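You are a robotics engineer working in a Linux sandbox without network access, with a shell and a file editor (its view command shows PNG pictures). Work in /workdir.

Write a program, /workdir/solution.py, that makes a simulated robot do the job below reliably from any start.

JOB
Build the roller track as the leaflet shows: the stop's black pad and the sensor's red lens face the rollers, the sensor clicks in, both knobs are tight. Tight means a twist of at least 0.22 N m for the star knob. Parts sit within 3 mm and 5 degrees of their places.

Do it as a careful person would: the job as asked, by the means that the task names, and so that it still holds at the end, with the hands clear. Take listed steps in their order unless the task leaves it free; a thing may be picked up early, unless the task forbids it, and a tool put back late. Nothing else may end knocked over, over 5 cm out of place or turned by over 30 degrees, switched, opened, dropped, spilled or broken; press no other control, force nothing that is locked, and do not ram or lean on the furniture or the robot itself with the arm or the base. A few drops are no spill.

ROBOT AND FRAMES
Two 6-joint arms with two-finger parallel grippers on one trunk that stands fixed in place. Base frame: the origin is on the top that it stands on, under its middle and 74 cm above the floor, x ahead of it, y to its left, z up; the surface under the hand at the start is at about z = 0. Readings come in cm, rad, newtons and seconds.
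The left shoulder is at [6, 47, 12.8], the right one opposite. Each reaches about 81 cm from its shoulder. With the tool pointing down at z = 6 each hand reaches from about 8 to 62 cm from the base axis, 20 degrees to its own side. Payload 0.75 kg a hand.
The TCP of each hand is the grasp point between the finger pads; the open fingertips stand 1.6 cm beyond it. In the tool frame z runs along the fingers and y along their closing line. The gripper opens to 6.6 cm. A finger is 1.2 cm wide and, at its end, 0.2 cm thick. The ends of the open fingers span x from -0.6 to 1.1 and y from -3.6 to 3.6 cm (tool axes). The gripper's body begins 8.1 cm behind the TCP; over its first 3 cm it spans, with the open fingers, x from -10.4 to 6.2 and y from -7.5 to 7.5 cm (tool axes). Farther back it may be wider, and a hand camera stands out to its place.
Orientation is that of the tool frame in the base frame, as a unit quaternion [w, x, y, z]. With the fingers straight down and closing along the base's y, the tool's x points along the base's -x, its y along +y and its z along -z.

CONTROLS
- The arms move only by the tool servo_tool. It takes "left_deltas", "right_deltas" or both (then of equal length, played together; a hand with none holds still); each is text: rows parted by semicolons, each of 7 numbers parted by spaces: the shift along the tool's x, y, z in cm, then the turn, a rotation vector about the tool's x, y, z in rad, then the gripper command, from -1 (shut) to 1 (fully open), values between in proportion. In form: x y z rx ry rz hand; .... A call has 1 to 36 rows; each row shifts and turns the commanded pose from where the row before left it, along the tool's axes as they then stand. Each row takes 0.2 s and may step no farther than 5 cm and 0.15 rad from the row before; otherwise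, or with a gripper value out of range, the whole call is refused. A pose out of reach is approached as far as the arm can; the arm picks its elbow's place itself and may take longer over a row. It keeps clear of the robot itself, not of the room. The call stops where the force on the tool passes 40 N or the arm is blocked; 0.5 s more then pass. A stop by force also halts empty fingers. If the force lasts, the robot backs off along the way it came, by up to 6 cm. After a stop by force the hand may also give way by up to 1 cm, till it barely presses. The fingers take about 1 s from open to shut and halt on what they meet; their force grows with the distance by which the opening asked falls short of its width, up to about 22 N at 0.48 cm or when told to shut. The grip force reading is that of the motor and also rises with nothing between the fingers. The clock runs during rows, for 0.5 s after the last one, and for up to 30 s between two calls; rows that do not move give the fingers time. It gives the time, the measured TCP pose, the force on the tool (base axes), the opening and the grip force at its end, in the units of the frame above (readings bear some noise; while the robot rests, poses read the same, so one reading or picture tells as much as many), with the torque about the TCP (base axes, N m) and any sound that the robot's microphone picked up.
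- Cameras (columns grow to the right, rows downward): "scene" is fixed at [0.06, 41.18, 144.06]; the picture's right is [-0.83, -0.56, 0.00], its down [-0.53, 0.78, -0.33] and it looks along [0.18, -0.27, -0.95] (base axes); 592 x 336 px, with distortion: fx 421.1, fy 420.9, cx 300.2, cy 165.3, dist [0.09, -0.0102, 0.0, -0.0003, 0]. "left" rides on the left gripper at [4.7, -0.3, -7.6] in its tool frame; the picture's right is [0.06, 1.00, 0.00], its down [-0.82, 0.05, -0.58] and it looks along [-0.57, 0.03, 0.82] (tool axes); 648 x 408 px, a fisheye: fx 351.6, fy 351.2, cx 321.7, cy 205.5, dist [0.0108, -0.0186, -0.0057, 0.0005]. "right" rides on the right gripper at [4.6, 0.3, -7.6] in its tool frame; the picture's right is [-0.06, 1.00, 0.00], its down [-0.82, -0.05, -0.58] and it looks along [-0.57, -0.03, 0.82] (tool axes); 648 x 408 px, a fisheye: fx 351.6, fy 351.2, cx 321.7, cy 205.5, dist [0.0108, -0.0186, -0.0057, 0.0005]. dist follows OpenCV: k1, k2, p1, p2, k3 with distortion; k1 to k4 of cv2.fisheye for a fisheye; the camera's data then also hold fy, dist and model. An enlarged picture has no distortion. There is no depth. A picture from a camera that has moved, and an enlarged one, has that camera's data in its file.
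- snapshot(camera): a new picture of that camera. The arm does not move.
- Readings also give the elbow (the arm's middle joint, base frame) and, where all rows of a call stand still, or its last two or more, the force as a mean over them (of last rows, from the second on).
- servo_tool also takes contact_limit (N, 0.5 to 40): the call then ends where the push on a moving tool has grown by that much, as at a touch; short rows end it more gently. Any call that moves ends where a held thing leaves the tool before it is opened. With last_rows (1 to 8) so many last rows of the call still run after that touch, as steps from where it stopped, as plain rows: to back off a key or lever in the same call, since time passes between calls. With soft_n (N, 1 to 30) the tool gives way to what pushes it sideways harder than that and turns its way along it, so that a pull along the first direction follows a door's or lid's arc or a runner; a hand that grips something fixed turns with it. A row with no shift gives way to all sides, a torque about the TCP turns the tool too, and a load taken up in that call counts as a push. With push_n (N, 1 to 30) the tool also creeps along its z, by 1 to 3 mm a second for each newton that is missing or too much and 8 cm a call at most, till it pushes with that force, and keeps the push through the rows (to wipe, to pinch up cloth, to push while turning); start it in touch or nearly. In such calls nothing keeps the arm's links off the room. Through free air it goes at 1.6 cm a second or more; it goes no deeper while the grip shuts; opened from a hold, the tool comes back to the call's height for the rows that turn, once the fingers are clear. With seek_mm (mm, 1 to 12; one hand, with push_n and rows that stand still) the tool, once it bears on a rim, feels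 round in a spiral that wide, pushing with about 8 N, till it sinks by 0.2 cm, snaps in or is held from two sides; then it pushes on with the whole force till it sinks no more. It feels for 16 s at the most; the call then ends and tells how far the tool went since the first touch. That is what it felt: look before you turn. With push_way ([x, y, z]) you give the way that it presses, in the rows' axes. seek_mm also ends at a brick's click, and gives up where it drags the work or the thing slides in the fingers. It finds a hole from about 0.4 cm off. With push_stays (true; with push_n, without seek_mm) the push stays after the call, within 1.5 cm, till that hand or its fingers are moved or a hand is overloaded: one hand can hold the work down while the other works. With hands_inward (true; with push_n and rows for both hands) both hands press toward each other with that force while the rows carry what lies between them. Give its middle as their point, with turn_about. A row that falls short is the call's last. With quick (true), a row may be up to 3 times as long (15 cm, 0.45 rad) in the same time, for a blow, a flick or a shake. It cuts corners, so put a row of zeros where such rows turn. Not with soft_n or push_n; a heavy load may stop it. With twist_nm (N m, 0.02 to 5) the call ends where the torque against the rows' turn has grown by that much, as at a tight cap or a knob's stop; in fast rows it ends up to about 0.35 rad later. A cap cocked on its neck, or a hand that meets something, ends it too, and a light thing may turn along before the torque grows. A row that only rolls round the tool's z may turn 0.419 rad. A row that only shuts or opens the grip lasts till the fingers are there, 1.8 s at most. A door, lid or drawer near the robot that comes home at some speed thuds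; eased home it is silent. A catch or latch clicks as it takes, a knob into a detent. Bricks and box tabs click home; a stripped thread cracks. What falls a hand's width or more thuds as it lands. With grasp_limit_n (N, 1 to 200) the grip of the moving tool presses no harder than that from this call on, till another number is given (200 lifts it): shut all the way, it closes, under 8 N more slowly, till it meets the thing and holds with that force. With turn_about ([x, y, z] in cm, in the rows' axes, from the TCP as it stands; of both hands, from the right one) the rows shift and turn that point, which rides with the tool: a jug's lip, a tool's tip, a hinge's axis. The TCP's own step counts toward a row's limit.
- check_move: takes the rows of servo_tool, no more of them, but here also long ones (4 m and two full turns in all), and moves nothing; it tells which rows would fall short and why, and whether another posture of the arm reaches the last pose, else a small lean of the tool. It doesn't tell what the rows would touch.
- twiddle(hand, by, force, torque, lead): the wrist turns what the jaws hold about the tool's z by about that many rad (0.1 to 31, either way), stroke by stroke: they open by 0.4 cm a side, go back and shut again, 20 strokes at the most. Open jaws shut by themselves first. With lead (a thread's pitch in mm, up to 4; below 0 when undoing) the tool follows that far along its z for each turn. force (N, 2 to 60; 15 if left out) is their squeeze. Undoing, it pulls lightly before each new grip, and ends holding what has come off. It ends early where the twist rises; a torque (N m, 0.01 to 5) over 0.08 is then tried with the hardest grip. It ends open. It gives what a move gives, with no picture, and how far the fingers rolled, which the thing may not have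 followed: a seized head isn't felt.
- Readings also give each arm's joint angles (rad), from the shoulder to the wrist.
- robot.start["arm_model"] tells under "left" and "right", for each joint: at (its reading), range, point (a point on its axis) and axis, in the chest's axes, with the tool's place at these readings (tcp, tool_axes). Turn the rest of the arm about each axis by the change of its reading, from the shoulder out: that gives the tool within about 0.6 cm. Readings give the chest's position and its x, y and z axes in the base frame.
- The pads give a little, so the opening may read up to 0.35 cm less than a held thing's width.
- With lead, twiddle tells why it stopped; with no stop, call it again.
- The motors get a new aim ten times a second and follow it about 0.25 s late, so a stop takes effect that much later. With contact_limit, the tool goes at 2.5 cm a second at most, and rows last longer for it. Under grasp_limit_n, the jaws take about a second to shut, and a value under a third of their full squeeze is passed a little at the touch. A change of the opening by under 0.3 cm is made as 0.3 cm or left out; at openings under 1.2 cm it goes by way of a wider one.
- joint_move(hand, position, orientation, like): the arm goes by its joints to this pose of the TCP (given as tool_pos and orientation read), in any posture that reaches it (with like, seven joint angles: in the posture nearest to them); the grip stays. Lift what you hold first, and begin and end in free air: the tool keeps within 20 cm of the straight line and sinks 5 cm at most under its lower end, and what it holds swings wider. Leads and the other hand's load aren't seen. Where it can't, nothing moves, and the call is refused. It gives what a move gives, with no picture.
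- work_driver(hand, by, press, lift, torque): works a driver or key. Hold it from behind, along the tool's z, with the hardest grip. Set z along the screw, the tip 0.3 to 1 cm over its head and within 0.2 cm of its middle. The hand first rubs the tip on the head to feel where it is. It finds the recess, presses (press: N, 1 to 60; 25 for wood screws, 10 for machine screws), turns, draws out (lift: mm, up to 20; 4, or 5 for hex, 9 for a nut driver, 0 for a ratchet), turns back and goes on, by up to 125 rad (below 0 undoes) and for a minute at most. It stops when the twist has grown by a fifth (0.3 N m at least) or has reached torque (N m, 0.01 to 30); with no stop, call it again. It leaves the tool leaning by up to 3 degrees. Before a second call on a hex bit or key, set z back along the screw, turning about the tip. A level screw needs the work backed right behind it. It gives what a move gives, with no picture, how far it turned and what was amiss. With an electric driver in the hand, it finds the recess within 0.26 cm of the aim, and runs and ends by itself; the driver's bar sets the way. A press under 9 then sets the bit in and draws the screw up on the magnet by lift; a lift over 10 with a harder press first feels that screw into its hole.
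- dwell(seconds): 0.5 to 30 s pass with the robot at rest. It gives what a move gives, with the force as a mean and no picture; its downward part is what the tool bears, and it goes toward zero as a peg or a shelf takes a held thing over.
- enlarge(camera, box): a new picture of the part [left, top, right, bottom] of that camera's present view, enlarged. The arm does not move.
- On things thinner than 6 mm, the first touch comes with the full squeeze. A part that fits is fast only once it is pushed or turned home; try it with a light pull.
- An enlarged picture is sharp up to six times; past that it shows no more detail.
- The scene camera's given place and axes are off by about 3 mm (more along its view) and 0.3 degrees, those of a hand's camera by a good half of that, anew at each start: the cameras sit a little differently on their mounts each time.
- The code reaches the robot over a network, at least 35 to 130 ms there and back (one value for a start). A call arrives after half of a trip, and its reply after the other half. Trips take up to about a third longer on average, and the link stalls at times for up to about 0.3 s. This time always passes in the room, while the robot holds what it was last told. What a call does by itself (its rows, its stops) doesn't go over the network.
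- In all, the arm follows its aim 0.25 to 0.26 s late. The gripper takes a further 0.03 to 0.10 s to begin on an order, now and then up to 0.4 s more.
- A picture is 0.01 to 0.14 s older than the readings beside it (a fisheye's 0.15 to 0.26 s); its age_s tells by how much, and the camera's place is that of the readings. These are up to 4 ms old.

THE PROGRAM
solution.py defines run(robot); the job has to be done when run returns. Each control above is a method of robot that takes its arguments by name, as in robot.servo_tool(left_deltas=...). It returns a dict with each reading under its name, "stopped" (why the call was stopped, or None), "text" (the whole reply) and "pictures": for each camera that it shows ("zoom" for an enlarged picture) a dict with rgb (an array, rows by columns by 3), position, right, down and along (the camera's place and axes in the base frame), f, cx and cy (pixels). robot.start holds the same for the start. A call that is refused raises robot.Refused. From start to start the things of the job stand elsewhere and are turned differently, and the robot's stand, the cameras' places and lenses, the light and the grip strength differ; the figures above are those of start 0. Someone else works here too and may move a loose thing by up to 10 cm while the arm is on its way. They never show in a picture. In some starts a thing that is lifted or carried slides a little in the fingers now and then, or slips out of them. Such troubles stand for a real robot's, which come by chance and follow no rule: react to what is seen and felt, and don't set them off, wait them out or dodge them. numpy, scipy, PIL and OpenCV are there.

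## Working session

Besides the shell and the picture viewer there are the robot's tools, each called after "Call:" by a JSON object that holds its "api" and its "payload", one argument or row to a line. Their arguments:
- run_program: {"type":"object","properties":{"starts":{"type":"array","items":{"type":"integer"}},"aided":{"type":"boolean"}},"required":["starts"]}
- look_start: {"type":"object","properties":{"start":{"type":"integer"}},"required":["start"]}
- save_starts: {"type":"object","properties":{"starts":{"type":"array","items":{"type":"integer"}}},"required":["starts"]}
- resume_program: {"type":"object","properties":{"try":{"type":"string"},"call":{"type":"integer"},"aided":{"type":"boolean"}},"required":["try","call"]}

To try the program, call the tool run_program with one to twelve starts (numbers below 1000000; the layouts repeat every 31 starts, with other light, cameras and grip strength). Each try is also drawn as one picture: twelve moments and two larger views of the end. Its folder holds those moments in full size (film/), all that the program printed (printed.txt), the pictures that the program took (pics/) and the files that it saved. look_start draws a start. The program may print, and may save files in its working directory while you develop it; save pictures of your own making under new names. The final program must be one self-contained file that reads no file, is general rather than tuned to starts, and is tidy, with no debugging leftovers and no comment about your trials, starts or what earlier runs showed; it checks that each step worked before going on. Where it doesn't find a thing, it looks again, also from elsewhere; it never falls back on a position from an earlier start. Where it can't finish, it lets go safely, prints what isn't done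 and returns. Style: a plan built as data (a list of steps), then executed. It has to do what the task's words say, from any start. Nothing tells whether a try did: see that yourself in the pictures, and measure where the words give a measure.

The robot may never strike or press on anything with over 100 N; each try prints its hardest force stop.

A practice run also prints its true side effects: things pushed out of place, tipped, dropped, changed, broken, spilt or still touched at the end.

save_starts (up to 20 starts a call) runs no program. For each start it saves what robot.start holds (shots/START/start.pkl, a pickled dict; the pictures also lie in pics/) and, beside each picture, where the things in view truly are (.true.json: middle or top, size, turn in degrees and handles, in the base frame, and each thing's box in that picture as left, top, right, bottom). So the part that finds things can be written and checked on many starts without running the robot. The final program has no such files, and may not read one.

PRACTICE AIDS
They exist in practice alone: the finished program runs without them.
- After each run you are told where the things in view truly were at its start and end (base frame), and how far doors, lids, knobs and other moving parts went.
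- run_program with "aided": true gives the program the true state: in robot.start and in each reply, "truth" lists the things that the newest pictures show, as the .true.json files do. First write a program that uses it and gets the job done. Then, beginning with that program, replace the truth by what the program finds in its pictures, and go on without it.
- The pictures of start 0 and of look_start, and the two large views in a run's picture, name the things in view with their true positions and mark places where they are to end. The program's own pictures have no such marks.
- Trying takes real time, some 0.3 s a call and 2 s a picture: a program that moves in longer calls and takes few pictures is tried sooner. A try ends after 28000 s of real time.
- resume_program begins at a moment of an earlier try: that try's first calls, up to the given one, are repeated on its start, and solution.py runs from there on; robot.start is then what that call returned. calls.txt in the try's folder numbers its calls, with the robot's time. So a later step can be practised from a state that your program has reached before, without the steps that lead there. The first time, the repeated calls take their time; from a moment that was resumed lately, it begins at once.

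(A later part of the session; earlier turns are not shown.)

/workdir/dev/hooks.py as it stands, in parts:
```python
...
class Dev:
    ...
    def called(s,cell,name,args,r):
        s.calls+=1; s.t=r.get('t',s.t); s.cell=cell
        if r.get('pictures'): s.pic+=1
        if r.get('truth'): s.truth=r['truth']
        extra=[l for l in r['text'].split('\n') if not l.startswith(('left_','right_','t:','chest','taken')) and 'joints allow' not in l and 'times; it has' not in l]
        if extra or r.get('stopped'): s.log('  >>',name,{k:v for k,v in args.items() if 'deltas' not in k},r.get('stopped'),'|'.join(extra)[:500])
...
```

```bash
cd /workdir && sed -i "s/'chest','taken'))/'chest','taken','stops so far'))/" dev/hooks.py && cat > dev/seg.sh <<'E'
# seg.sh RUN from to [width] [maxlines]
awk -F'|' -v a=$2 -v b=$3 '$1>=a && $1<=b' /workdir/runs/$1/dev.log | grep -v "travel\|None stops so far\|sweep\|   guess\|sort \|tinted\|stray?" | cut -c1-${4:-170} | head -${5:-40}
E
bash dev/seg.sh 034_start163 700 760 190 45; grep -c . runs/034_start163/dev.log; bash dev/seg.sh 034_start163 1007 1028 150 14
```

```text
702|1197 fit#215  left z x0.7 star knob m0.96 n143 d0.22/7.8 e[-1.16  0.55 -0.08]
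705|1203 fit#216 guess left z x0.4 star knob m0.96 n144 d0.03/0.0 e[-1.12  0.48 -0.2 ]
708|1236 fit#217 guess left z x0.4 star knob m0.81 n134 d0.01/0.1 e[-1.12  0.49 -0.23]
712|1249 fit#218 guess left z x0.5 star knob m0.80 n127 d0.04/0.0 e[-1.13  0.47 -0.22]
712|1249 plan star knob [('left', 75, '7', [47.0, 48.0]), ('left', 75, '9', [60.0, 48.0]), ('left', 0, '0', [60.0, 48.0]), ('left', 0, '1', [45.0, 7.0])]
715|1260 fit#219  left  x0.0 star knob m0.00 n74 d0.00/0.0 e[-2.24 -4.44 -0.08]
715|1260 fit#220 w left  x3.2 star knob m0.76 n45 d4.97/6.0 e[-2.24 -4.44 -0.08]
715|1260 STRAY star knob 0.00 -> 0.76, -29.4 -> 10.8
715|1260 plan star knob [('left', 77, '3', [48.0, 53.0]), ('left', 77, '2', [36.0, 48.0]), ('left', 73, '8', [36.0, 48.0]), ('left', 73, '7', [60.0, 48.0]), ('left', 3, '0', [60.0, 48.0]), (
718|1273 fit#221  left  x3.7 star knob m0.91 n43 d1.53/1.5 e[-0.91 -1.11 -0.08]
718|1273 plan star knob [('left', 67, '3', [48.0, 55.0]), ('left', 67, '2', [52.0, 47.0]), ('left', 64, '7', [52.0, 47.0]), ('left', 64, '8', [37.0, 48.0]), ('left', 4, '0', [37.0, 48.0]), (
721|1284 fit#222  left  x0.6 star knob m0.87 n42 d0.17/0.9 e[-1.19  0.34 -0.08]
725|1288 fit#223  left  x1.1 star knob m0.81 n69 d0.08/0.2 e[-1.24  0.51 -0.08]
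725|1288 settled 0.10
726|1290 settled 0.05
728|1291 fit#224  left  x0.8 star knob m0.77 n89 d0.05/0.0 e[-1.22  0.49 -0.09]
728|1291 fit#225 w left  x0.7 star knob m0.78 n89 d0.06/0.1 e[-1.22  0.49 -0.09]
729|1294 GRIP star knob 3.27 [ 0.   -0.09  0.24  0.34  0.13 -0.11]
731|1297 plan star knob [('left', 204, '0', [48.0, 55.0]), ('left', 204, '0', [52.0, 47.0]), ('left', 64, '7', [52.0, 47.0]), ('left', 64, '8', [37.0, 48.0]), ('left', 4, '0', [37.0, 48.0]),
736|1307 fit#226  left  x1.1 star knob m0.78 n68 d0.16/1.2 e[-1.18  0.63 -0.19] ; frame m0.00 n0 d0.00/0.0 e[-0.88  0.29 -0.05] ; guide rail m0.00 n0 d0.00/0.0 e[-0.84  0.36 -0.05] ; guide r
736|1307 fit#227  scene z x0.0 star knob m0.00 n0 d0.00/0.0 e[-1.09  0.5  -0.18] ; frame m0.00 n0 d0.00/0.0 e[-0.88  0.29 -0.05] ; guide rail m0.00 n0 d0.00/0.0 e[-0.84  0.36 -0.05] ; guide 
736|1307 fit#228  right z x1.6 star knob m0.48 n17 d0.22/0.7 e[-1.09  0.5  -0.18] ; frame m0.65 n43 d0.06/0.1 e[-0.88  0.29 -0.05] ; guide rail m0.82 n138 d0.07/0.2 e[-0.84  0.36 -0.05] ; gu
736|1307 fit#229 w left  x0.8 star knob m0.78 n68 d0.16/1.5 e[-1.18  0.63 -0.19] ; frame m0.00 n0 d0.00/0.0 e[-0.88  0.29 -0.05] ; guide rail m0.00 n0 d0.00/0.0 e[-0.84  0.36 -0.05] ; guide 
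736|1307 fit#230 w scene z x0.0 star knob m0.00 n0 d0.00/0.0 e[-1.09  0.5  -0.17] ; frame m0.00 n0 d0.00/0.0 e[-0.88  0.29 -0.05] ; guide rail m0.00 n0 d0.00/0.0 e[-0.84  0.36 -0.05] ; guide
736|1307 fit#231 w right z x1.5 star knob m0.47 n17 d0.21/0.8 e[-1.09  0.5  -0.17] ; frame m0.66 n44 d0.06/0.1 e[-0.88  0.29 -0.05] ; guide rail m0.82 n138 d0.07/0.2 e[-0.84  0.36 -0.05] ; g
736|1307 fit#232 w right z x0.9 star knob m0.52 n16 d0.24/0.1 e[-1.18  0.63 -0.19] ; frame m0.68 n43 d0.07/0.1 e[-0.88  0.29 -0.05] ; guide rail m0.82 n136 d0.08/0.2 e[-0.84  0.36 -0.05] ; g
736|1307 fit#233 w scene z x0.0 star knob m0.00 n0 d0.00/0.0 e[-1.17  0.61 -0.02] ; frame m0.00 n0 d0.00/0.0 e[-0.86  0.31 -0.05] ; guide rail m0.00 n0 d0.00/0.0 e[-0.83  0.41 -0.05] ; guide
736|1307 fit#234 w left  x1.3 star knob m0.77 n70 d0.16/2.9 e[-1.17  0.61 -0.02] ; frame m0.00 n0 d0.06/0.0 e[-0.86  0.31 -0.05] ; guide rail m0.00 n0 d0.07/0.0 e[-0.83  0.41 -0.05] ; guide 
736|1307 fit#235 w left  x1.1 star knob m0.78 n68 d0.16/1.2 e[-1.18  0.63 -0.19] ; frame m0.00 n0 d0.00/0.0 e[-0.88  0.29 -0.05] ; guide rail m0.00 n0 d0.00/0.0 e[-0.84  0.36 -0.05] ; guide 
736|1307 fit#236 w scene z x0.0 star knob m0.00 n0 d0.00/0.0 e[-1.09  0.5  -0.18] ; frame m0.00 n0 d0.00/0.0 e[-0.88  0.29 -0.05] ; guide rail m0.00 n0 d0.00/0.0 e[-0.84  0.36 -0.05] ; guide
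736|1307 fit#237 w right z x0.4 star knob m0.31 n16 d0.02/0.1 e[-1.09  0.5  -0.18] ; frame m0.68 n43 d0.19/0.1 e[-0.88  0.29 -0.05] ; guide rail m0.82 n139 d0.21/0.1 e[-0.84  0.36 -0.05] ; g
736|1307 fit#238 w right z x0.8 star knob m0.48 n16 d0.23/0.3 e[-1.18  0.63 -0.19] ; frame m0.68 n43 d0.13/0.1 e[-0.88  0.29 -0.05] ; guide rail m0.82 n138 d0.15/0.1 e[-0.84  0.36 -0.05] ; g
736|1307 fit#239 w scene z x0.0 star knob m0.00 n0 d0.00/0.0 e[-1.18  0.63 -0.19] ; frame m0.00 n0 d0.00/0.0 e[-0.84  0.44 -0.05] ; guide rail m0.00 n0 d0.00/0.0 e[-0.8   0.54 -0.05] ; guide
736|1307 fit#240 w left  x1.1 star knob m0.78 n68 d0.16/1.1 e[-1.18  0.63 -0.19] ; frame m0.00 n0 d0.00/0.0 e[-0.84  0.44 -0.05] ; guide rail m0.00 n0 d0.00/0.0 e[-0.8   0.54 -0.05] ; guide 
736|1307 inhand [ 1.73 -0.    1.16] [-111.01  -30.04  108.93] sd [0.05 0.03 0.04 0.83 1.24 0.9 ]
737|1319 settled 0.16
742|1326 plan star knob [('left', 64, '7', [52.0, 47.0]), ('left', 64, '8', [37.0, 48.0]), ('left', 4, '0', [37.0, 48.0]), ('left', 4, '1', [45.0, 7.0])]
746|1340 fit#241  left  x1.3 star knob m0.70 n41 d0.59/3.8 e[-1.1   0.4  -0.07]
746|1340 fit#242 w left  x0.5 star knob m0.69 n41 d0.60/3.5 e[-1.1   0.4  -0.07]
746|1340 plan star knob [('left', 28, '7', [53.0, 47.0]), ('left', 28, '5', [37.0, 48.0]), ('left', 4, '0', [37.0, 48.0]), ('left', 4, '1', [45.0, 7.0])]
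749|1346 fit#243  left  x0.3 star knob m0.64 n38 d0.03/2.2 e[-0.49  0.64 -0.07]
749|1346 fit#244 w left  x0.2 star knob m0.64 n38 d0.04/2.5 e[-0.49  0.64 -0.07]
753|1351 fit#245  left  x3.2 star knob m0.35 n73 d0.38/1.5 e[-0.46  0.7  -0.07]
753|1351 fit#246 w left  x1.9 star knob m0.49 n74 d1.04/15.7 e[-0.46  0.7  -0.07]
753|1351 SETBACK the star knob is not where it was
3215
1009|2033 fit#373 guess left z x0.0 star knob m0.92 n140 d0.00/0.0 e[-1.    0.58 -0.37]
1012|2058 fit#374 guess left z x0.8 star knob m0.88 n139 d0.06/0.0 e[-1.04  0.57 -0.29]
1016|2071 fit#375 guess left z x0.8 star knob m0.87 n138 d0.06/0.1 e[-1.06  0.55 -0.27]
1016|2071 plan star knob [('left', 74, '7', [52.0, 47.0]), ('left', 74, '9', [37.0, 48.0]), ('left', 4, '0', [37.0, 48.0]), ('left', 4, '1', [45.0, 7.
1020|2087 fit#376  left  x2.1 star knob m0.76 n47 d1.04/4.3 e[-1.28  0.42 -0.08]
1020|2087 fit#377 w left  x0.9 star knob m0.77 n46 d1.15/7.6 e[-1.28  0.42 -0.08]
1020|2087 plan star knob [('left', 74, '7', [53.0, 47.0]), ('left', 74, '9', [37.0, 48.0]), ('left', 5, '0', [37.0, 48.0]), ('left', 5, '1', [45.0, 7.
1023|2092 fit#378  left  x0.6 star knob m0.78 n47 d0.21/2.7 e[-0.39  0.67 -0.08]
1023|2092 fit#379 w left  x0.4 star knob m0.77 n46 d0.26/4.4 e[-0.39  0.67 -0.08]
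1027|2097 fit#380  left  x4.3 star knob m0.46 n71 d0.43/4.2 e[-0.32  0.81 -0.08]
1027|2097 fit#381 w left  x1.4 star knob m0.52 n72 d0.51/5.7 e[-0.32  0.81 -0.08]
1027|2097 SETBACK the star knob is not where it was
1027|2097 ==== STEP star knob 1 tight 3
```

```bash
cd /workdir; ls; wc -l src/*.py; cat src/z_plan.py
```

```text
dev
moves.pkl
pics
runs
shots
solution.py
src
start0
   249 src/a_geometry.py
   236 src/b_parts.py
   337 src/c_vision.py
   130 src/d_belief.py
   274 src/e_arm.py
   418 src/f_cell.py
   127 src/g_planner.py
   410 src/h_skills.py
   100 src/z_plan.py
  2281 total
# --------------------------------------------------------------------------------------
# The plan, in the leaflet's order
# --------------------------------------------------------------------------------------

Step = collections.namedtuple("Step", "name kind skill seat")

# The stop's tongue has hardly any play between the sides. So one end goes down first, well inside
# its side, and is drawn against it; then the other end follows.
TONGUE_IN = [over(3.4, 0.3, 3), over(2.3, 0.3, 3), over(1.15, 0.3, 3), over(1.15, -0.3, 3), over(0.5, -0.3)]

PLAN = [
    *[Step(f"{kind.name} in slot {k + 1}", kind, lay_in, Seat(pose((SLOTS[k], 0, 3.4)), [over(1.55), over(0.35)], 0.15))
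      for k, kind in enumerate([STEEL] * 4 + [BRAKE] * 2)],
    Step("end stop in its slot", STOP, lay_in, Seat(pose((16.3, 0, 1.45)), TONGUE_IN, 0.09)),
    Step("sensor clicked in", SENSOR, click_in, Seat(pose((13.7, 14.1, 2.2)), [over(1.7), over(0.5)], 0.09)),
    *[Step(f"guide rail {k + 1} on its pins", GUIDE, lay_in,
           Seat(pose((0, y, SIDE_TOP)), [over(2.8), over(1.6), over(0.5)], 0.08))
      for k, y in enumerate((SIDE_Y, -SIDE_Y))],
    *[Step(f"star knob {k + 1} tight", KNOB, screw_on,
           Seat(pose((0, y, 5.67)), [over(1.25), over(0.35)], 0.06, lean=8 * DEG, roll=240 * DEG))
      for k, y in enumerate((SIDE_Y, -SIDE_Y))],
]
TRIES = 12


def part_for(cell, step):
    """The part to use in a step: the one in a hand or on the frame, else the nearest that has not given trouble."""
    parts = [t for t in cell.things if t.kind is step.kind and not t.fitted]
    if not any(t.found for t in parts):
        cell.search(parts)
    if not any(t.found for t in parts):
        raise Setback(f"no {step.kind.name} is to be seen")
    seat = (cell.frame.pose @ step.seat.pose)[:3, 3]
    return min([t for t in parts if t.found],
               key=lambda t: (t.base not in cell.arms + [cell.frame], t.tries // 3, np.linalg.norm(t.centre - seat)))


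def recover(cell):
    """Gets the hands into free air after a setback, and notes what has fallen."""
    for arm in cell.arms:
        if arm.held and arm.gap < 0.5:
            cell.miss(arm.held)
            arm.held = None
        if not arm.held and not arm.opening:
            arm.set_opening(min(arm.gap + SLACK, WIDE))
        for _ in range(4):
            if cell.clearance(arm, [arm.pose], arm.gap)[0] < 1:
                way = raised(arm.pose, 2) if arm.held else arm.pose @ pose((0, 0, -2))
                arm.line(arm.within_reach(way, STRETCH + 0.15), 0.5, free=False)


def attempt(cell, name, action):
    """Tries an action again and again, recovering in between. Tells whether it got done."""
    for count in range(TRIES):
        DEV.log("==== STEP", name, count)  #D
        DEV.checkpoint(cell)  #D
        try:
            if count:
                recover(cell)
            action()
            return True
        except Exception as trouble:        # whatever it is, the hands must not be left holding something
            print(f"{name}: {trouble if isinstance(trouble, Setback) else repr(trouble)}")
            DEV.setback(trouble)  #D
    return False


def carry_out(cell, step):
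    cell.look_for_lost()
    cell.find_frame()
    part = part_for(cell, step)
    part.tries += 1
    check_seated(cell, step.skill(cell, part, step.seat), part, step.seat)
    part.put(part.level(over(step.seat.pose[2, 3])), on_bench(0.04, 0.2), cell.frame)
    part.fitted = True


def finish(cell):
    """Sets down whatever is still held, and takes the hands clear."""
    for arm in cell.arms:
        if arm.held:
            put_aside(cell, arm)
    for arm in cell.arms:
        cell.park(arm)


def run(robot):
    cell, steps = Cell(robot), list(PLAN)  #F
    cell, steps = DEV.restore(robot) or Cell(robot), [PLAN[k] for k in DEV.opt.get("steps", range(12))]  #D
    if "resume" in DEV.opt or attempt(cell, "survey", cell.survey):  #D
    if attempt(cell, "survey", cell.survey):  #F
        DEV.state(cell)  #D
        if DEV.opt.get("recover"): recover(cell)  #D
        while steps and attempt(cell, steps[0].name, functools.partial(carry_out, cell, steps[0])):
            steps.pop(0)
    DEV.untwist(cell)  #D
    if not attempt(cell, "hands clear", functools.partial(finish, cell)):
        print("Not done: hands clear")
    print("Not done: " + ", ".join(step.name for step in steps) if steps else "The roller track is built.")
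    DEV.state(cell)  #D
```

```bash
cd /workdir; cat src/f_cell.py
```

```text
# --------------------------------------------------------------------------------------
# The work cell: looking, finding things, and getting about
# --------------------------------------------------------------------------------------

KIT = [FRAME, CRADLE, CRADLE, *[BRAKE] * 2, *[STEEL] * 4, LEAFLET, BENCH, GUIDE, GUIDE, STOP, SENSOR, KNOB, KNOB]
ANYWHERE = (6, -72), (76, 72)
STRETCHES = {FRAME: ((10, -28), (52, 28)), LEAFLET: ((50, -30), (85, 30)), BENCH: ((62, -95), (100, -50))}
SHAKE = np.diag(np.r_[np.full(3, 0.02), np.full(3, 0.04 * DEG)] ** 2)      # of a camera, from picture to picture
SIGHT = rot_y(-22 * DEG) @ UP       # a line of sight of the hand's camera that the fingers leave free

HEIGHTS = (0, 1.5, 3, 4.5, 6)       # at which a fallen part is looked for

Sighting = collections.namedtuple("Sighting", "score shown match belief")
Guess = collections.namedtuple("Guess", "place covariance score shown met", defaults=(0, 0, 0))


class Cell:
    def __init__(self, robot):
        self.robot, self.belief, self.resting = robot, Belief(), True
        self.arms = [Arm(name, self.belief, self.call, robot.start) for name in SIDES]
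        self.scene = Camera(self.belief, "scene", robot.start["pictures"]["scene"])
        self.things = [Thing(self.belief, kind) for kind in KIT]
        self.frame, self.sounds = self.things[0], ""

    def call(self, name, **arguments):
        try:
            reply = getattr(self.robot, name)(**arguments)
        except self.robot.Refused as refusal:
            raise Setback(f"{name} was refused: {refusal}") from refusal
        DEV.called(self, name, arguments, reply)  #D
        if "left_tool_pos" in reply:
            self.resting = name == "dwell"
            self.sounds += "".join(line for line in reply["text"].splitlines() if line.startswith("heard"))
            for arm in self.arms:
                arm.update(reply)
        return reply

    def other(self, arm):
        return self.arms[1 - self.arms.index(arm)]

    def standing(self, without=()):
        """The things that have been found and are not in a hand."""
        return [t for t in self.things if t.found and t.base not in self.arms and t not in without]

    def missing(self):
        return [t for t in self.things if t.local is None]

    def obstacles(self, without=()):
        return [(TOP, pose()), (TRUNK, pose())] + [t.body for t in self.standing(without)]

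    # Looking

    def picture(self, camera, around=None):
        """A new view from the camera; given points in the room, the part around them, enlarged."""
        if not self.resting:
            self.call("dwell", seconds=0.5)
        if around is None:
            return View(self.call("snapshot", camera=camera.name)["pictures"][camera.name], camera)
        size, pixels = camera.lens.size, camera.lens.project(around)
        half = np.clip(np.ptp(pixels, axis=0) / 2 + 12, size / 12, size / 2)
        middle = np.clip((pixels.max(0) + pixels.min(0)) / 2, half, size - half)
        corners = [int(value) for value in np.r_[middle - half, middle + half]]
        return View(self.call("enlarge", camera=camera.name, box=corners)["pictures"]["zoom"], camera)

    def all_round(self, arm, thing):
        """Views of a thing that is near a hand: from that hand, from above and from the other hand."""
        around = np.vstack([self.outline([thing]), thing.centre + box((-4, 4), (-4, 4), (-2,))])
        return [self.picture(arm.camera)] + [self.picture(far, around) for far in (self.scene, self.other(arm).camera)]

    def blockers(self, camera, without=(), own_fingers=True):
        """All that may hide something from the camera."""
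        bodies = [t.body for t in self.things if t.found and t not in without and t.kind is not BENCH]
        bodies += [(TRUNK, pose())] + [body for arm in self.arms if arm is not camera.base for body in arm.bodies()]
        return bodies + [(shape, camera.pose @ T) for shape, T in camera.riders if own_fingers]

    def in_sight(self, view, points, without=()):
        return view.shows(points) & ~hidden(points, view.camera.pose[:3, 3], self.blockers(view.camera, without))

    def fit(self, view, things):
        camera = view.camera
        slopes = np.vstack([node.slopes() for node in [camera] + things])
        spread = slopes @ self.belief.covariance @ slopes.T
        spread[:6, :6] += SHAKE
        others = self.blockers(camera, things, own_fingers=False)
        return Fit(view, camera.pose, [t.body for t in things], spread, others, camera.riders), slopes

    def learn(self, views, things, guesses=3):
        """Corrects the belief by one view after another, leaving out the things that do not fit in each."""
        score, shown, met = 0, [], []
        for view in views:
            fit, slopes = self.fit(view, things)
            score += fit.solve(guesses).score
            shown, met = shown + [fit.shown], met + [fit.shown * fit.match]
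            DEV.fitted(self, view.camera, things, fit, "w" * (guesses > 3))  #D
            seen = [t for t, match, length in zip(things, fit.match, fit.shown) if length > 5 and match >= 0.5]
            if 0 < len(seen) < (fit.shown > 5).sum():
                fit, slopes = self.fit(view, seen)
                fit.solve(8)
            if seen:
                self.belief.absorb(fit, slopes)
        return Sighting(score, np.sum(shown, axis=0), np.sum(met, axis=0) / np.sum(shown, axis=0), self.belief.save())

    def measure(self, views, things, strays=()):
        """Learns from the things that the views show. Returns those, and those that are clearly gone.

        `strays` pairs things with how far they may have been moved; that is believed only where it
        fits all the views together clearly better.
        """
        before, best = self.belief.save(), self.learn(views, things)
        for thing, spread in strays:
            k = things.index(thing)
            for order in [views, views[::-1]][:len(views)]:
                if best.match[k] < 0.8 and best.shown[k] > 20:
                    self.belief.restore(before)
                    thing.loosen(spread)
                    wide = self.learn(order, things, 8)
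                    DEV.log("stray?", thing.kind.name, "%.2f -> %.2f, %.1f -> %.1f" % (best.match[k], wide.match[k], best.score, wide.score))  #D
                    if (wide.match[k] > max(best.match[k] + 0.08, 0.65)
                            and wide.score > best.score + 10 + 0.06 * best.shown[k]):
                        DEV.log("STRAY", thing.kind.name, "%.2f -> %.2f, %.1f -> %.1f" % (best.match[k], wide.match[k], best.score, wide.score))  #D
                        best = wide
        self.belief.restore(best.belief)
        return ([t for t, match, shown in zip(things, best.match, best.shown) if shown > 5 and match >= 0.5],
                [t for t, match, shown in zip(things, best.match, best.shown) if shown > 40 and match < 0.3])

    def sort_out(self, view, thing):
        """Settles which way round a thing lies, and returns the fit of that way."""
        fits = []
        for mix_up in [pose()] + thing.kind.mix_ups:
            fit, _ = self.fit(view, [thing])
            fit.start[1], fit.root = fit.start[1] @ mix_up, block_diag(np.eye(6), adjoint(inverse(mix_up))) @ fit.root
            fits.append((fit.solve(), mix_up))
        fit, mix_up = max(fits, key=lambda pair: pair[0].score)
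        if len(fits) > 1: DEV.log("sort", thing.kind.name, ["%.1f/%.2f" % (f.score, f.match[0]) for f, _ in fits])  #D
        thing.turn(mix_up)
        return fit

    def track(self):
        """The frame, and those of the parts on it whose edges tell well where it is."""
        return [self.frame] + [t for t in self.things if t.fitted and t.kind in (STOP, GUIDE)]

    def outline(self, things):
        return np.vstack([apply(t.pose, t.kind.skin) for t in things])

    # Finding

    def bench_colour(self, view):
        points = box(range(8, 70, 3), range(-60, 61, 3), (0,))
        points = points[self.in_sight(view, points)]
        return np.median(view.colours(view.project(points)), axis=0) if len(points) else np.full(3, 100.0)

    def roller_sort(self, view, roller):
        """Tells by its brightness which sort a roller is; None if too little of it shows."""
        core = apply(roller.pose, roller.kind.core)
        core = core[self.in_sight(view, core, [roller])]
        if len(core) < 10:
            return None
        shade = (np.median(view.colours(view.project(core))[:, 1]) + 10) / (self.bench_colour(view)[1] + 10)
        DEV.log("shade %.2f" % shade)  #D
        return STEEL if shade > 0.62 else BRAKE

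    def tinted(self, fit, kind, bench):
        """Whether a fair part of a thing has its kind's colour, there where a fit has it."""
        camera, place = fit.poses
        colours = fit.view.colours(fit.view.pixels(apply(inverse(camera) @ place, kind.core)))
        DEV.log("tinted %.2f" % np.percentile(likeness(colours, bench, kind.tint), 85), kind.name)  #D
        return np.percentile(likeness(colours, bench, kind.tint), 85) > 0.3

    def sweep(self, view, kind, stretch, rests, heights, count):
        """Yields promising poses of a thing of the kind, each with the doubt about it."""
        placings = [flat(0, 0, yaw * DEG, height) @ rest for rest in rests for height in heights for yaw in kind.yaws]
        fallen, degrees = len(heights) > 1, min(40 / kind.shape.radius, 12)
        for merit, place in Sweep(view, *stretch, self.blockers(view.camera)).best(kind, placings, count):
            DEV.log("sweep", view.camera.name, kind.name, "%.2f" % merit, place[:3, 3])  #D
            if merit > (0.38 if kind.tint else 0.2):
                yield place, on_bench(0.8, degrees) + fallen * np.r_[0, 0, 0.8, np.full(2, max(degrees, 6) * DEG), 0]

    def candidates(self, view, kind, stretch, fallen):
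        """Yields places where a thing of the kind may be: a pose, the doubt about it, and the base it is given on."""
        if kind in ROLLERS:
            for cradle, bed in itertools.product([t for t in self.standing() if t.kind is CRADLE], CRADLE_BEDS):
                yield bed, np.r_[0.08, 0.3, 0.03, 0.003, 0, 0.008], cradle
        if fallen or kind not in ROLLERS:
            ways = (kind.rests, HEIGHTS) if fallen else (kind.rests[:1], HEIGHTS[:1])
            stretch = stretch or STRETCHES.get(kind, ANYWHERE)
            for place, spread in self.sweep(view, kind, stretch, *ways, 4 + 2 * fallen):
                yield place, spread, None

    def is_free(self, thing, margin):
        """Whether a thing's middle lies outside everything else, but for the margin."""
        return distance(apply(thing.pose, thing.kind.core), self.obstacles([thing])).min() > -margin

    def is_likely(self, view, thing, eager):
        """Whether there is room for a thing where it is supposed to be, and enough of it would show in the view."""
        fellows = [thing.base] + [t for t in self.things if t.base is thing.base] if thing.base else [thing]
        shown = self.in_sight(view, self.outline(fellows[:1]), fellows).mean()
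        return (self.is_free(thing, 0.5 * eager) and shown >= 0.55 - 0.2 * eager
                and (thing.kind not in ROLLERS or self.roller_sort(view, thing) is thing.kind))

    def confirm(self, view, thing, bench, eager):
        """Tells whether a view has a thing's edges and colour about where it is supposed to be, and learns from it."""
        fit, solid = self.sort_out(view, thing), thing.kind.tint
        if fit.match[0] < 0.72 - 0.1 * eager or fit.shown[0] < 12 or solid and not self.tinted(fit, thing.kind, bench):
            DEV.fitted(self, view.camera, [thing], fit, "no")  #D
            return False
        return thing in self.measure([view], [thing])[0] and (eager or not solid or self.is_free(thing, 0.2))

    def seek(self, view, things, stretch=None, eager=False):
        """Looks in a view for things whose places are unknown, and makes sure of each in an enlarged picture.

        An eager look asks for less, and allows for parts that have fallen.
        """
        zoom, bench = None, self.bench_colour(view)
        for kind in dict.fromkeys(t.kind for t in things if not t.found):
            wanted = [t for t in things if t.kind is kind and not t.found]
            for place, spread, base in self.candidates(view, kind, stretch, eager and bool(kind.grasps)):
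                thing = wanted[0]
                thing.put(place, spread, base)
                likely, outline = not kind.tint or self.is_likely(view, thing, eager), self.outline([base or thing])
                if likely and kind.tint and not (zoom and zoom.shows(outline, 12).all()):
                    zoom = self.picture(view.camera, outline)
                if likely and self.confirm(zoom if kind.tint else view, thing, bench, eager):
                    wanted.remove(thing)
                else:
                    thing.lose()
                if not wanted:
                    break

    def vantages(self, targets):
        """Yields the scene camera, then in turns a hand's camera over a target and the scene camera again."""
        for arm in self.arms:
            self.park(arm)
        yield self.scene
        for x, y in targets:
            for arm in self.arms:
                self.park(self.other(arm))
                self.view_from(arm, np.array([x, y * arm.side, 0]), 44, pitch=-10)
                yield from (arm.camera, self.scene)

    def search(self, things, targets=((32, 31), (50, 32), (52, 8), (32, 48), (30, 5))):
        """Looks from one place after another till the things are found; the second time round it asks for less."""
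        for eager in (False, True):
            for camera in self.vantages(targets):
                sought = [t for t in things if not t.found]
                self.seek(self.picture(camera), sought, eager=eager)
                for glimpsed in [t for t in sought if eager and t.found and t.kind.grasps]:
                    self.look_around(glimpsed, glimpsed.centre)
                if all(t.found for t in things):
                    return
        DEV.log("NOT FOUND", [t.kind.name for t in things if not t.found])  #D

    # Getting about

    def clearance(self, arm, tools, gap, without=(), loaded=True, far=8.5):
        """How much room the arm, the hand and what it holds have at each of the poses."""
        tools, (points, radii) = np.array(tools), hand_balls(gap)
        if arm.held and loaded:
            points = np.vstack([points, apply(arm.held.local, arm.held.kind.skin)])
        radii = np.r_[radii, np.zeros(len(points) - len(radii)), np.full(6, 6.0)]
        bodies = self.obstacles(without) + (self.other(arm).bodies() if loaded else [])
        return (distance(np.hstack([apply(tools, points), arm.balls(tools)]), bodies, far) - radii).min(axis=1)

    def travel(self, arm, goal):
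        """Takes the hand to a pose by the lowest way that keeps clear of everything."""
        if not np.isfinite(arm.strain(goal)):
            raise Setback(f"the {arm.name} hand cannot get there")
        if not arm.aim_known:
            arm.take_aim()
        routes, limits = [], (LOWEST + arm.offsets, HIGHEST + arm.offsets)
        for height, stretch in ((0, 0), (8, 59), (12, 59), (16, 58), (20, 56), (12, 53), (24, 52), (24, 45), (30, 50)):
            vias = [arm.within_reach(raised(T, max(height - T[2, 3], 0)), stretch) for T in (arm.pose, goal) if height]
            vias = [forward(arm.side, np.clip(arm.joints(T), *limits)) for T in vias]
            stations = [arm.pose] + [T @ nudge(arm.bend) for T in vias] + [goal]
            legs = [arm.leg(a, b) for a, b in zip(stations, stations[1:]) if np.abs(a - b).max() > 1e-3 or b is goal]
            tools = np.array([forward(arm.side, q) for q in np.vstack(legs)]) @ nudge(arm.bend)
            room, tips = self.clearance(arm, tools, arm.opening or arm.gap), apply(tools, box((-8, 8), (0,), (0,)))
            gone = np.r_[0, np.cumsum(np.linalg.norm(np.diff(tips, axis=0), axis=2).max(axis=1))]
            needed = np.minimum(np.minimum(room[0] + 0.2 * gone, room[-1] + 0.2 * (gone[-1] - gone)) - 0.15, 2)
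            least = np.minimum(np.minimum(room[0] + 0.02 * gone, room[-1] + 0.02 * (gone[-1] - gone)) - 0.15, 0.5)
            routes.append(((room - least).min() >= 0, (room - needed).min(), legs))
            if routes[-1][1] >= 0:
                break
        passable, _, legs = max(routes, key=lambda route: route[:2])
        DEV.log("travel", arm.name, goal[:3, 3], "routes", np.array([r[1] for r in routes]), "%.2f %.2f" % (room[0], room[-1]))  #D
        if not passable:
            raise Setback(f"the {arm.name} hand has no clear way")
        arm.swing(legs)

    def hover(self, arm, tool, back=0.0, up=0.0):
        """Takes the hand about so far back from a pose and so far above it. Tells whether there was room."""
        for share in (1, 0.8, 1.3, 0.6, 1.7, 0.4, 0.2):
            goal = arm.within_reach(raised(tool @ pose((0, 0, -back * share)), up * share))
            if np.isfinite(arm.strain(goal)) and self.clearance(arm, [goal], arm.opening or arm.gap)[0] > 0.4:
                self.travel(arm, goal)
                return True
        return False

    def view_from(self, arm, target, away, yaw=0, pitch=0):
        """Brings the hand's camera about so far from a point, facing it, and tells whether there was room.

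        Its yaw counts from straight outward.
        """
        outward = np.arctan2(*(target - shoulder(arm.side))[1::-1])
        choices = np.array(list(itertools.product(range(-120, 121, 20), range(-20, 41, 10), (1, 0.8, 1.25))))
        tools = []
        for aside, tilt, scale in choices:
            R = rot_z(outward + aside * DEG) @ rot_y(-tilt * DEG) @ DOWN
            tools.append(pose(target - R @ (away * scale * SIGHT + arm.camera.local[:3, 3]), R))
        costs = 0.2 * arm.strain(np.array(tools)) + (((choices - (yaw, pitch, 1)) / (40, 15, 0.15)) ** 2).sum(1)
        for k in np.argsort(costs)[:min(np.isfinite(costs).sum(), 60)]:
            if self.clearance(arm, [tools[k]], WIDE)[0] > 2:
                self.travel(arm, tools[k])
                return True
        return False

    def park(self, arm):
        """Takes the hand out of the way, with its camera facing the middle of the bench."""
        place = pose((33, 45 * arm.side, 22), rot_z(-arm.side * 92 * DEG) @ rot_y(-10 * DEG) @ DOWN)
        if np.abs(arm.joints(place) - arm.q).max() > 0.15:
            self.travel(arm, place)

    def find_frame(self):
        if not self.frame.found:
            self.search([self.frame], ((30, 0), (26, 6), (34, -6)))
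        if not self.frame.found:
            raise Setback("the frame is not to be seen")

    def survey(self):
        """Finds the frame, learns the arms' errors by looking at it from several sides, and finds the rest."""
        self.find_frame()
        for arm in self.arms:
            for away, yaw, pitch in ((38, 0, -10), (28, 70, 0), (28, -70, 0), (24, 0, 10)):
                self.view_from(arm, self.frame.centre, away, yaw, pitch)
                view = self.picture(arm.camera)
                if yaw > 0:
                    self.sort_out(view, self.frame)
                self.measure([view], [self.frame])
            self.park(arm)
        self.measure([self.picture(self.scene, self.outline([self.frame]))], [self.frame])
        self.search(self.missing())

    def miss(self, thing):
        """Notes that a thing is no longer where it was."""
        for lost in [t for t in self.things if t.found and t.base is thing and thing is not self.frame] + [thing]:
            lost.last, lost.turned = lost.centre, 0.0
            lost.lose()

    def weigh(self, view, thing, guess):
        """A guess at a thing's pose, corrected by one more view."""
        thing.put(guess.place, np.zeros(6))
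        self.belief.fade(thing.span, 1, guess.covariance)
        fit = self.fit(view, [thing])[0].solve()
        thing.lose()
        return Guess(fit.poses[1], fit.covariance[6:, 6:], guess.score + fit.score,
                     guess.shown + fit.shown[0], guess.met + fit.shown[0] * fit.match[0])

    def guess(self, view, thing, place, spread):
        """Guesses at a thing's pose: one for each way round that it may lie at a place."""
        for mix_up in [pose()] + thing.kind.mix_ups:
            thing.put(place @ mix_up, spread)
            yield self.weigh(view, thing, Guess(thing.pose, self.belief.covariance[thing.span, thing.span].copy()))

    def examine(self, arm, thing):
        """Settles how a part lies that has been glimpsed, by weighing all that it could be from three sides."""
        kind, glimpse, centre, guesses, views = thing.kind, thing.pose, thing.centre, [], 0
        around = np.vstack([self.outline([thing]), centre + box(*[(-3, 3)] * 3)])
        stretch = centre[:2] - 4, centre[:2] + 4
        thing.lose()
        for yaw, pitch in ((0, -10), (70, 20), (-70, 20), (0, 35), (120, 10), (-120, 10)):
            if views == 3 or not self.view_from(arm, centre, 20 + kind.shape.radius, yaw, pitch):
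                continue
            view = self.picture(arm.camera, around)
            if self.in_sight(view, apply(glimpse, kind.skin)).mean() < 0.4:
                continue
            places = [] if guesses else [(glimpse, on_bench(0.3, 2))] + [
                found for rest in kind.rests for found in self.sweep(view, kind, stretch, [rest], HEIGHTS, 1)]
            guesses = [self.weigh(view, thing, guess) for guess in guesses]
            guesses += [guess for found in places for guess in self.guess(view, thing, *found)]
            guesses, views = sorted(guesses, key=lambda guess: -guess.score)[:12], views + 1
            DEV.guessed(self, view, thing, guesses)  #D
        for guess in guesses if views > 1 else ():
            if guess.met > 0.65 * guess.shown and self.believe(thing, guess.place):
                return

    def believe(self, thing, place):
        """Takes a part to lie at a place, if it touches something there and is not inside it. Tells whether it does."""
        kind, others = thing.kind, self.obstacles()
        room, inner = (distance(apply(place, points), others).min() for points in (kind.shape.at, kind.core))
        if not -0.6 < room < 0.8 or inner < -0.3:
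            return False
        thing.put(place, on_bench(0.3, 2) + np.r_[0, 0, 0.2, 0.015, 0.015, 0])
        thing.fallen = [max(kind.rests, key=lambda rest: rest[2, :3] @ place[2, :3])]
        level = thing.level(thing.fallen[0])
        alone = distance(apply(level, kind.shape.at), others[1:]).min() > 0
        if np.abs(apply(level, kind.skin) - self.outline([thing])).max() < (0.75 if alone else 0.45):
            thing.put(level, on_bench(0.3, 2))
        return True

    def look_around(self, thing, place):
        """Looks for a thing near a place, from one side after another."""
        for arm in sorted(self.arms, key=lambda a: np.linalg.norm(shoulder(a.side) - place)):
            self.park(self.other(arm))
            arm.set_opening(0 if arm.held else WIDE)
            for away, yaw, pitch in ((32, 0, -10), (26, 70, 10), (26, -70, 10)):
                if not thing.found and self.view_from(arm, place * (1, 1, 0), away, yaw, pitch):
                    self.seek(self.picture(arm.camera), [thing], (place[:2] - 18, place[:2] + 18), eager=True)
                if thing.found and thing.kind.grasps:
                    self.examine(arm, thing)
                if thing.found:
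                    return

    def look_for_lost(self):
        """Looks for what has got lost: first near where it was last, then everywhere."""
        for thing in [t for t in self.things if t.last is not None]:
            self.look_around(thing, thing.last)
            if not thing.found:
                self.search([thing])
            thing.last = None
```

```bash
cd /workdir; ls runs | tail -12; ls runs/034_start163; cat runs/034_start163/printed.txt | head -40; cat dev/seg.sh; grep -v "stops so far" runs/034_start163/dev.log | grep -n -E 'SETB|CAUGHT|STRAY|NOT F|DROP|CRASH|====' | cut -c1-200 | head -60
```

```text
033_start162
033_start164
033_start166
033_start169
034_start156
034_start158
034_start161
034_start163
034_start165
034_start167
034_start168
034_start170
calls.txt
cp
dev.log
film
film.png
fits
moves.pkl
pics
printed.txt
solution.py
brake roller in slot 6: dropped
brake roller in slot 6: dropped
guide rail 1 on its pins: dropped
guide rail 1 on its pins: dropped
guide rail 2 on its pins: dropped
star knob 1 tight: dropped
star knob 1 tight: the star knob is not where it was
star knob 1 tight: the star knob is not where it was
star knob 1 tight: dropped
The roller track is built.
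# seg.sh RUN from to [width] [maxlines]
awk -F'|' -v a=$2 -v b=$3 '$1>=a && $1<=b' /workdir/runs/$1/dev.log | grep -v "travel\|None stops so far\|sweep\|   guess\|sort \|tinted\|stray?" | cut -c1-${4:-170} | head -${5:-40}
1:0|0 ==== STEP survey 0
105:52|99 ==== STEP steel roller in slot 1 0
130:84|136 ==== STEP steel roller in slot 2 0
155:114|174 ==== STEP steel roller in slot 3 0
189:150|231 ==== STEP steel roller in slot 4 0
222:182|291 ==== STEP brake roller in slot 5 0
247:219|342 ==== STEP brake roller in slot 6 0
261:234|371 DROP brake roller [32.88 28.79 12.28] in frame [-22.57   0.59  12.3 ]
262:236|374 SETBACK dropped
263:236|374 ==== STEP brake roller in slot 6 1
297:267|434 DROP brake roller [37.65  5.5  13.16] in frame [ 0.89  4.46 13.17]
298:269|437 SETBACK dropped
299:269|437 ==== STEP brake roller in slot 6 2
366:330|542 ==== STEP end stop in its slot 0
395:366|593 ==== STEP sensor clicked in 0
464:447|730 CAUGHT
500:483|778 ==== STEP guide rail 1 on its pins 0
512:501|806 DROP guide rail [45.57  2.86 11.07] in frame [ 3.92 12.19 11.12]
513:503|808 SETBACK dropped
514:503|808 ==== STEP guide rail 1 on its pins 1
561:555|911 DROP guide rail [15.41  0.29  7.8 ] in frame [  5.26 -17.98   7.79]
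562:557|914 SETBACK dropped
563:557|914 ==== STEP guide rail 1 on its pins 2
610:605|1008 ==== STEP guide rail 2 on its pins 0
621:623|1044 DROP guide rail [12.99  0.12 10.04] in frame [  5.27 -20.42  10.11]
622:625|1047 SETBACK dropped
623:625|1047 ==== STEP guide rail 2 on its pins 1
670:675|1154 ==== STEP star knob 1 tight 0
683:694|1185 DROP star knob [45.87 48.46  7.54] in frame [-41.79  14.16   7.65]
684:696|1188 SETBACK dropped
685:696|1188 ==== STEP star knob 1 tight 1
729:715|1260 STRAY star knob 0.00 -> 0.76, -29.4 -> 10.8
785:753|1351 SETBACK the star knob is not where it was
786:753|1351 ==== STEP star knob 1 tight 2
1383:1027|2097 SETBACK the star knob is not where it was
1384:1027|2097 ==== STEP star knob 1 tight 3
2448:1511|3434 DROP star knob [43.85 47.99  1.91] in frame [-41.44  12.19   2.01]
2449:1513|3437 SETBACK dropped
2450:1513|3437 ==== STEP star knob 1 tight 4
2533:1649|3645 ==== STEP star knob 2 tight 0
2624:1780|3872 ==== STEP hands clear 0
```

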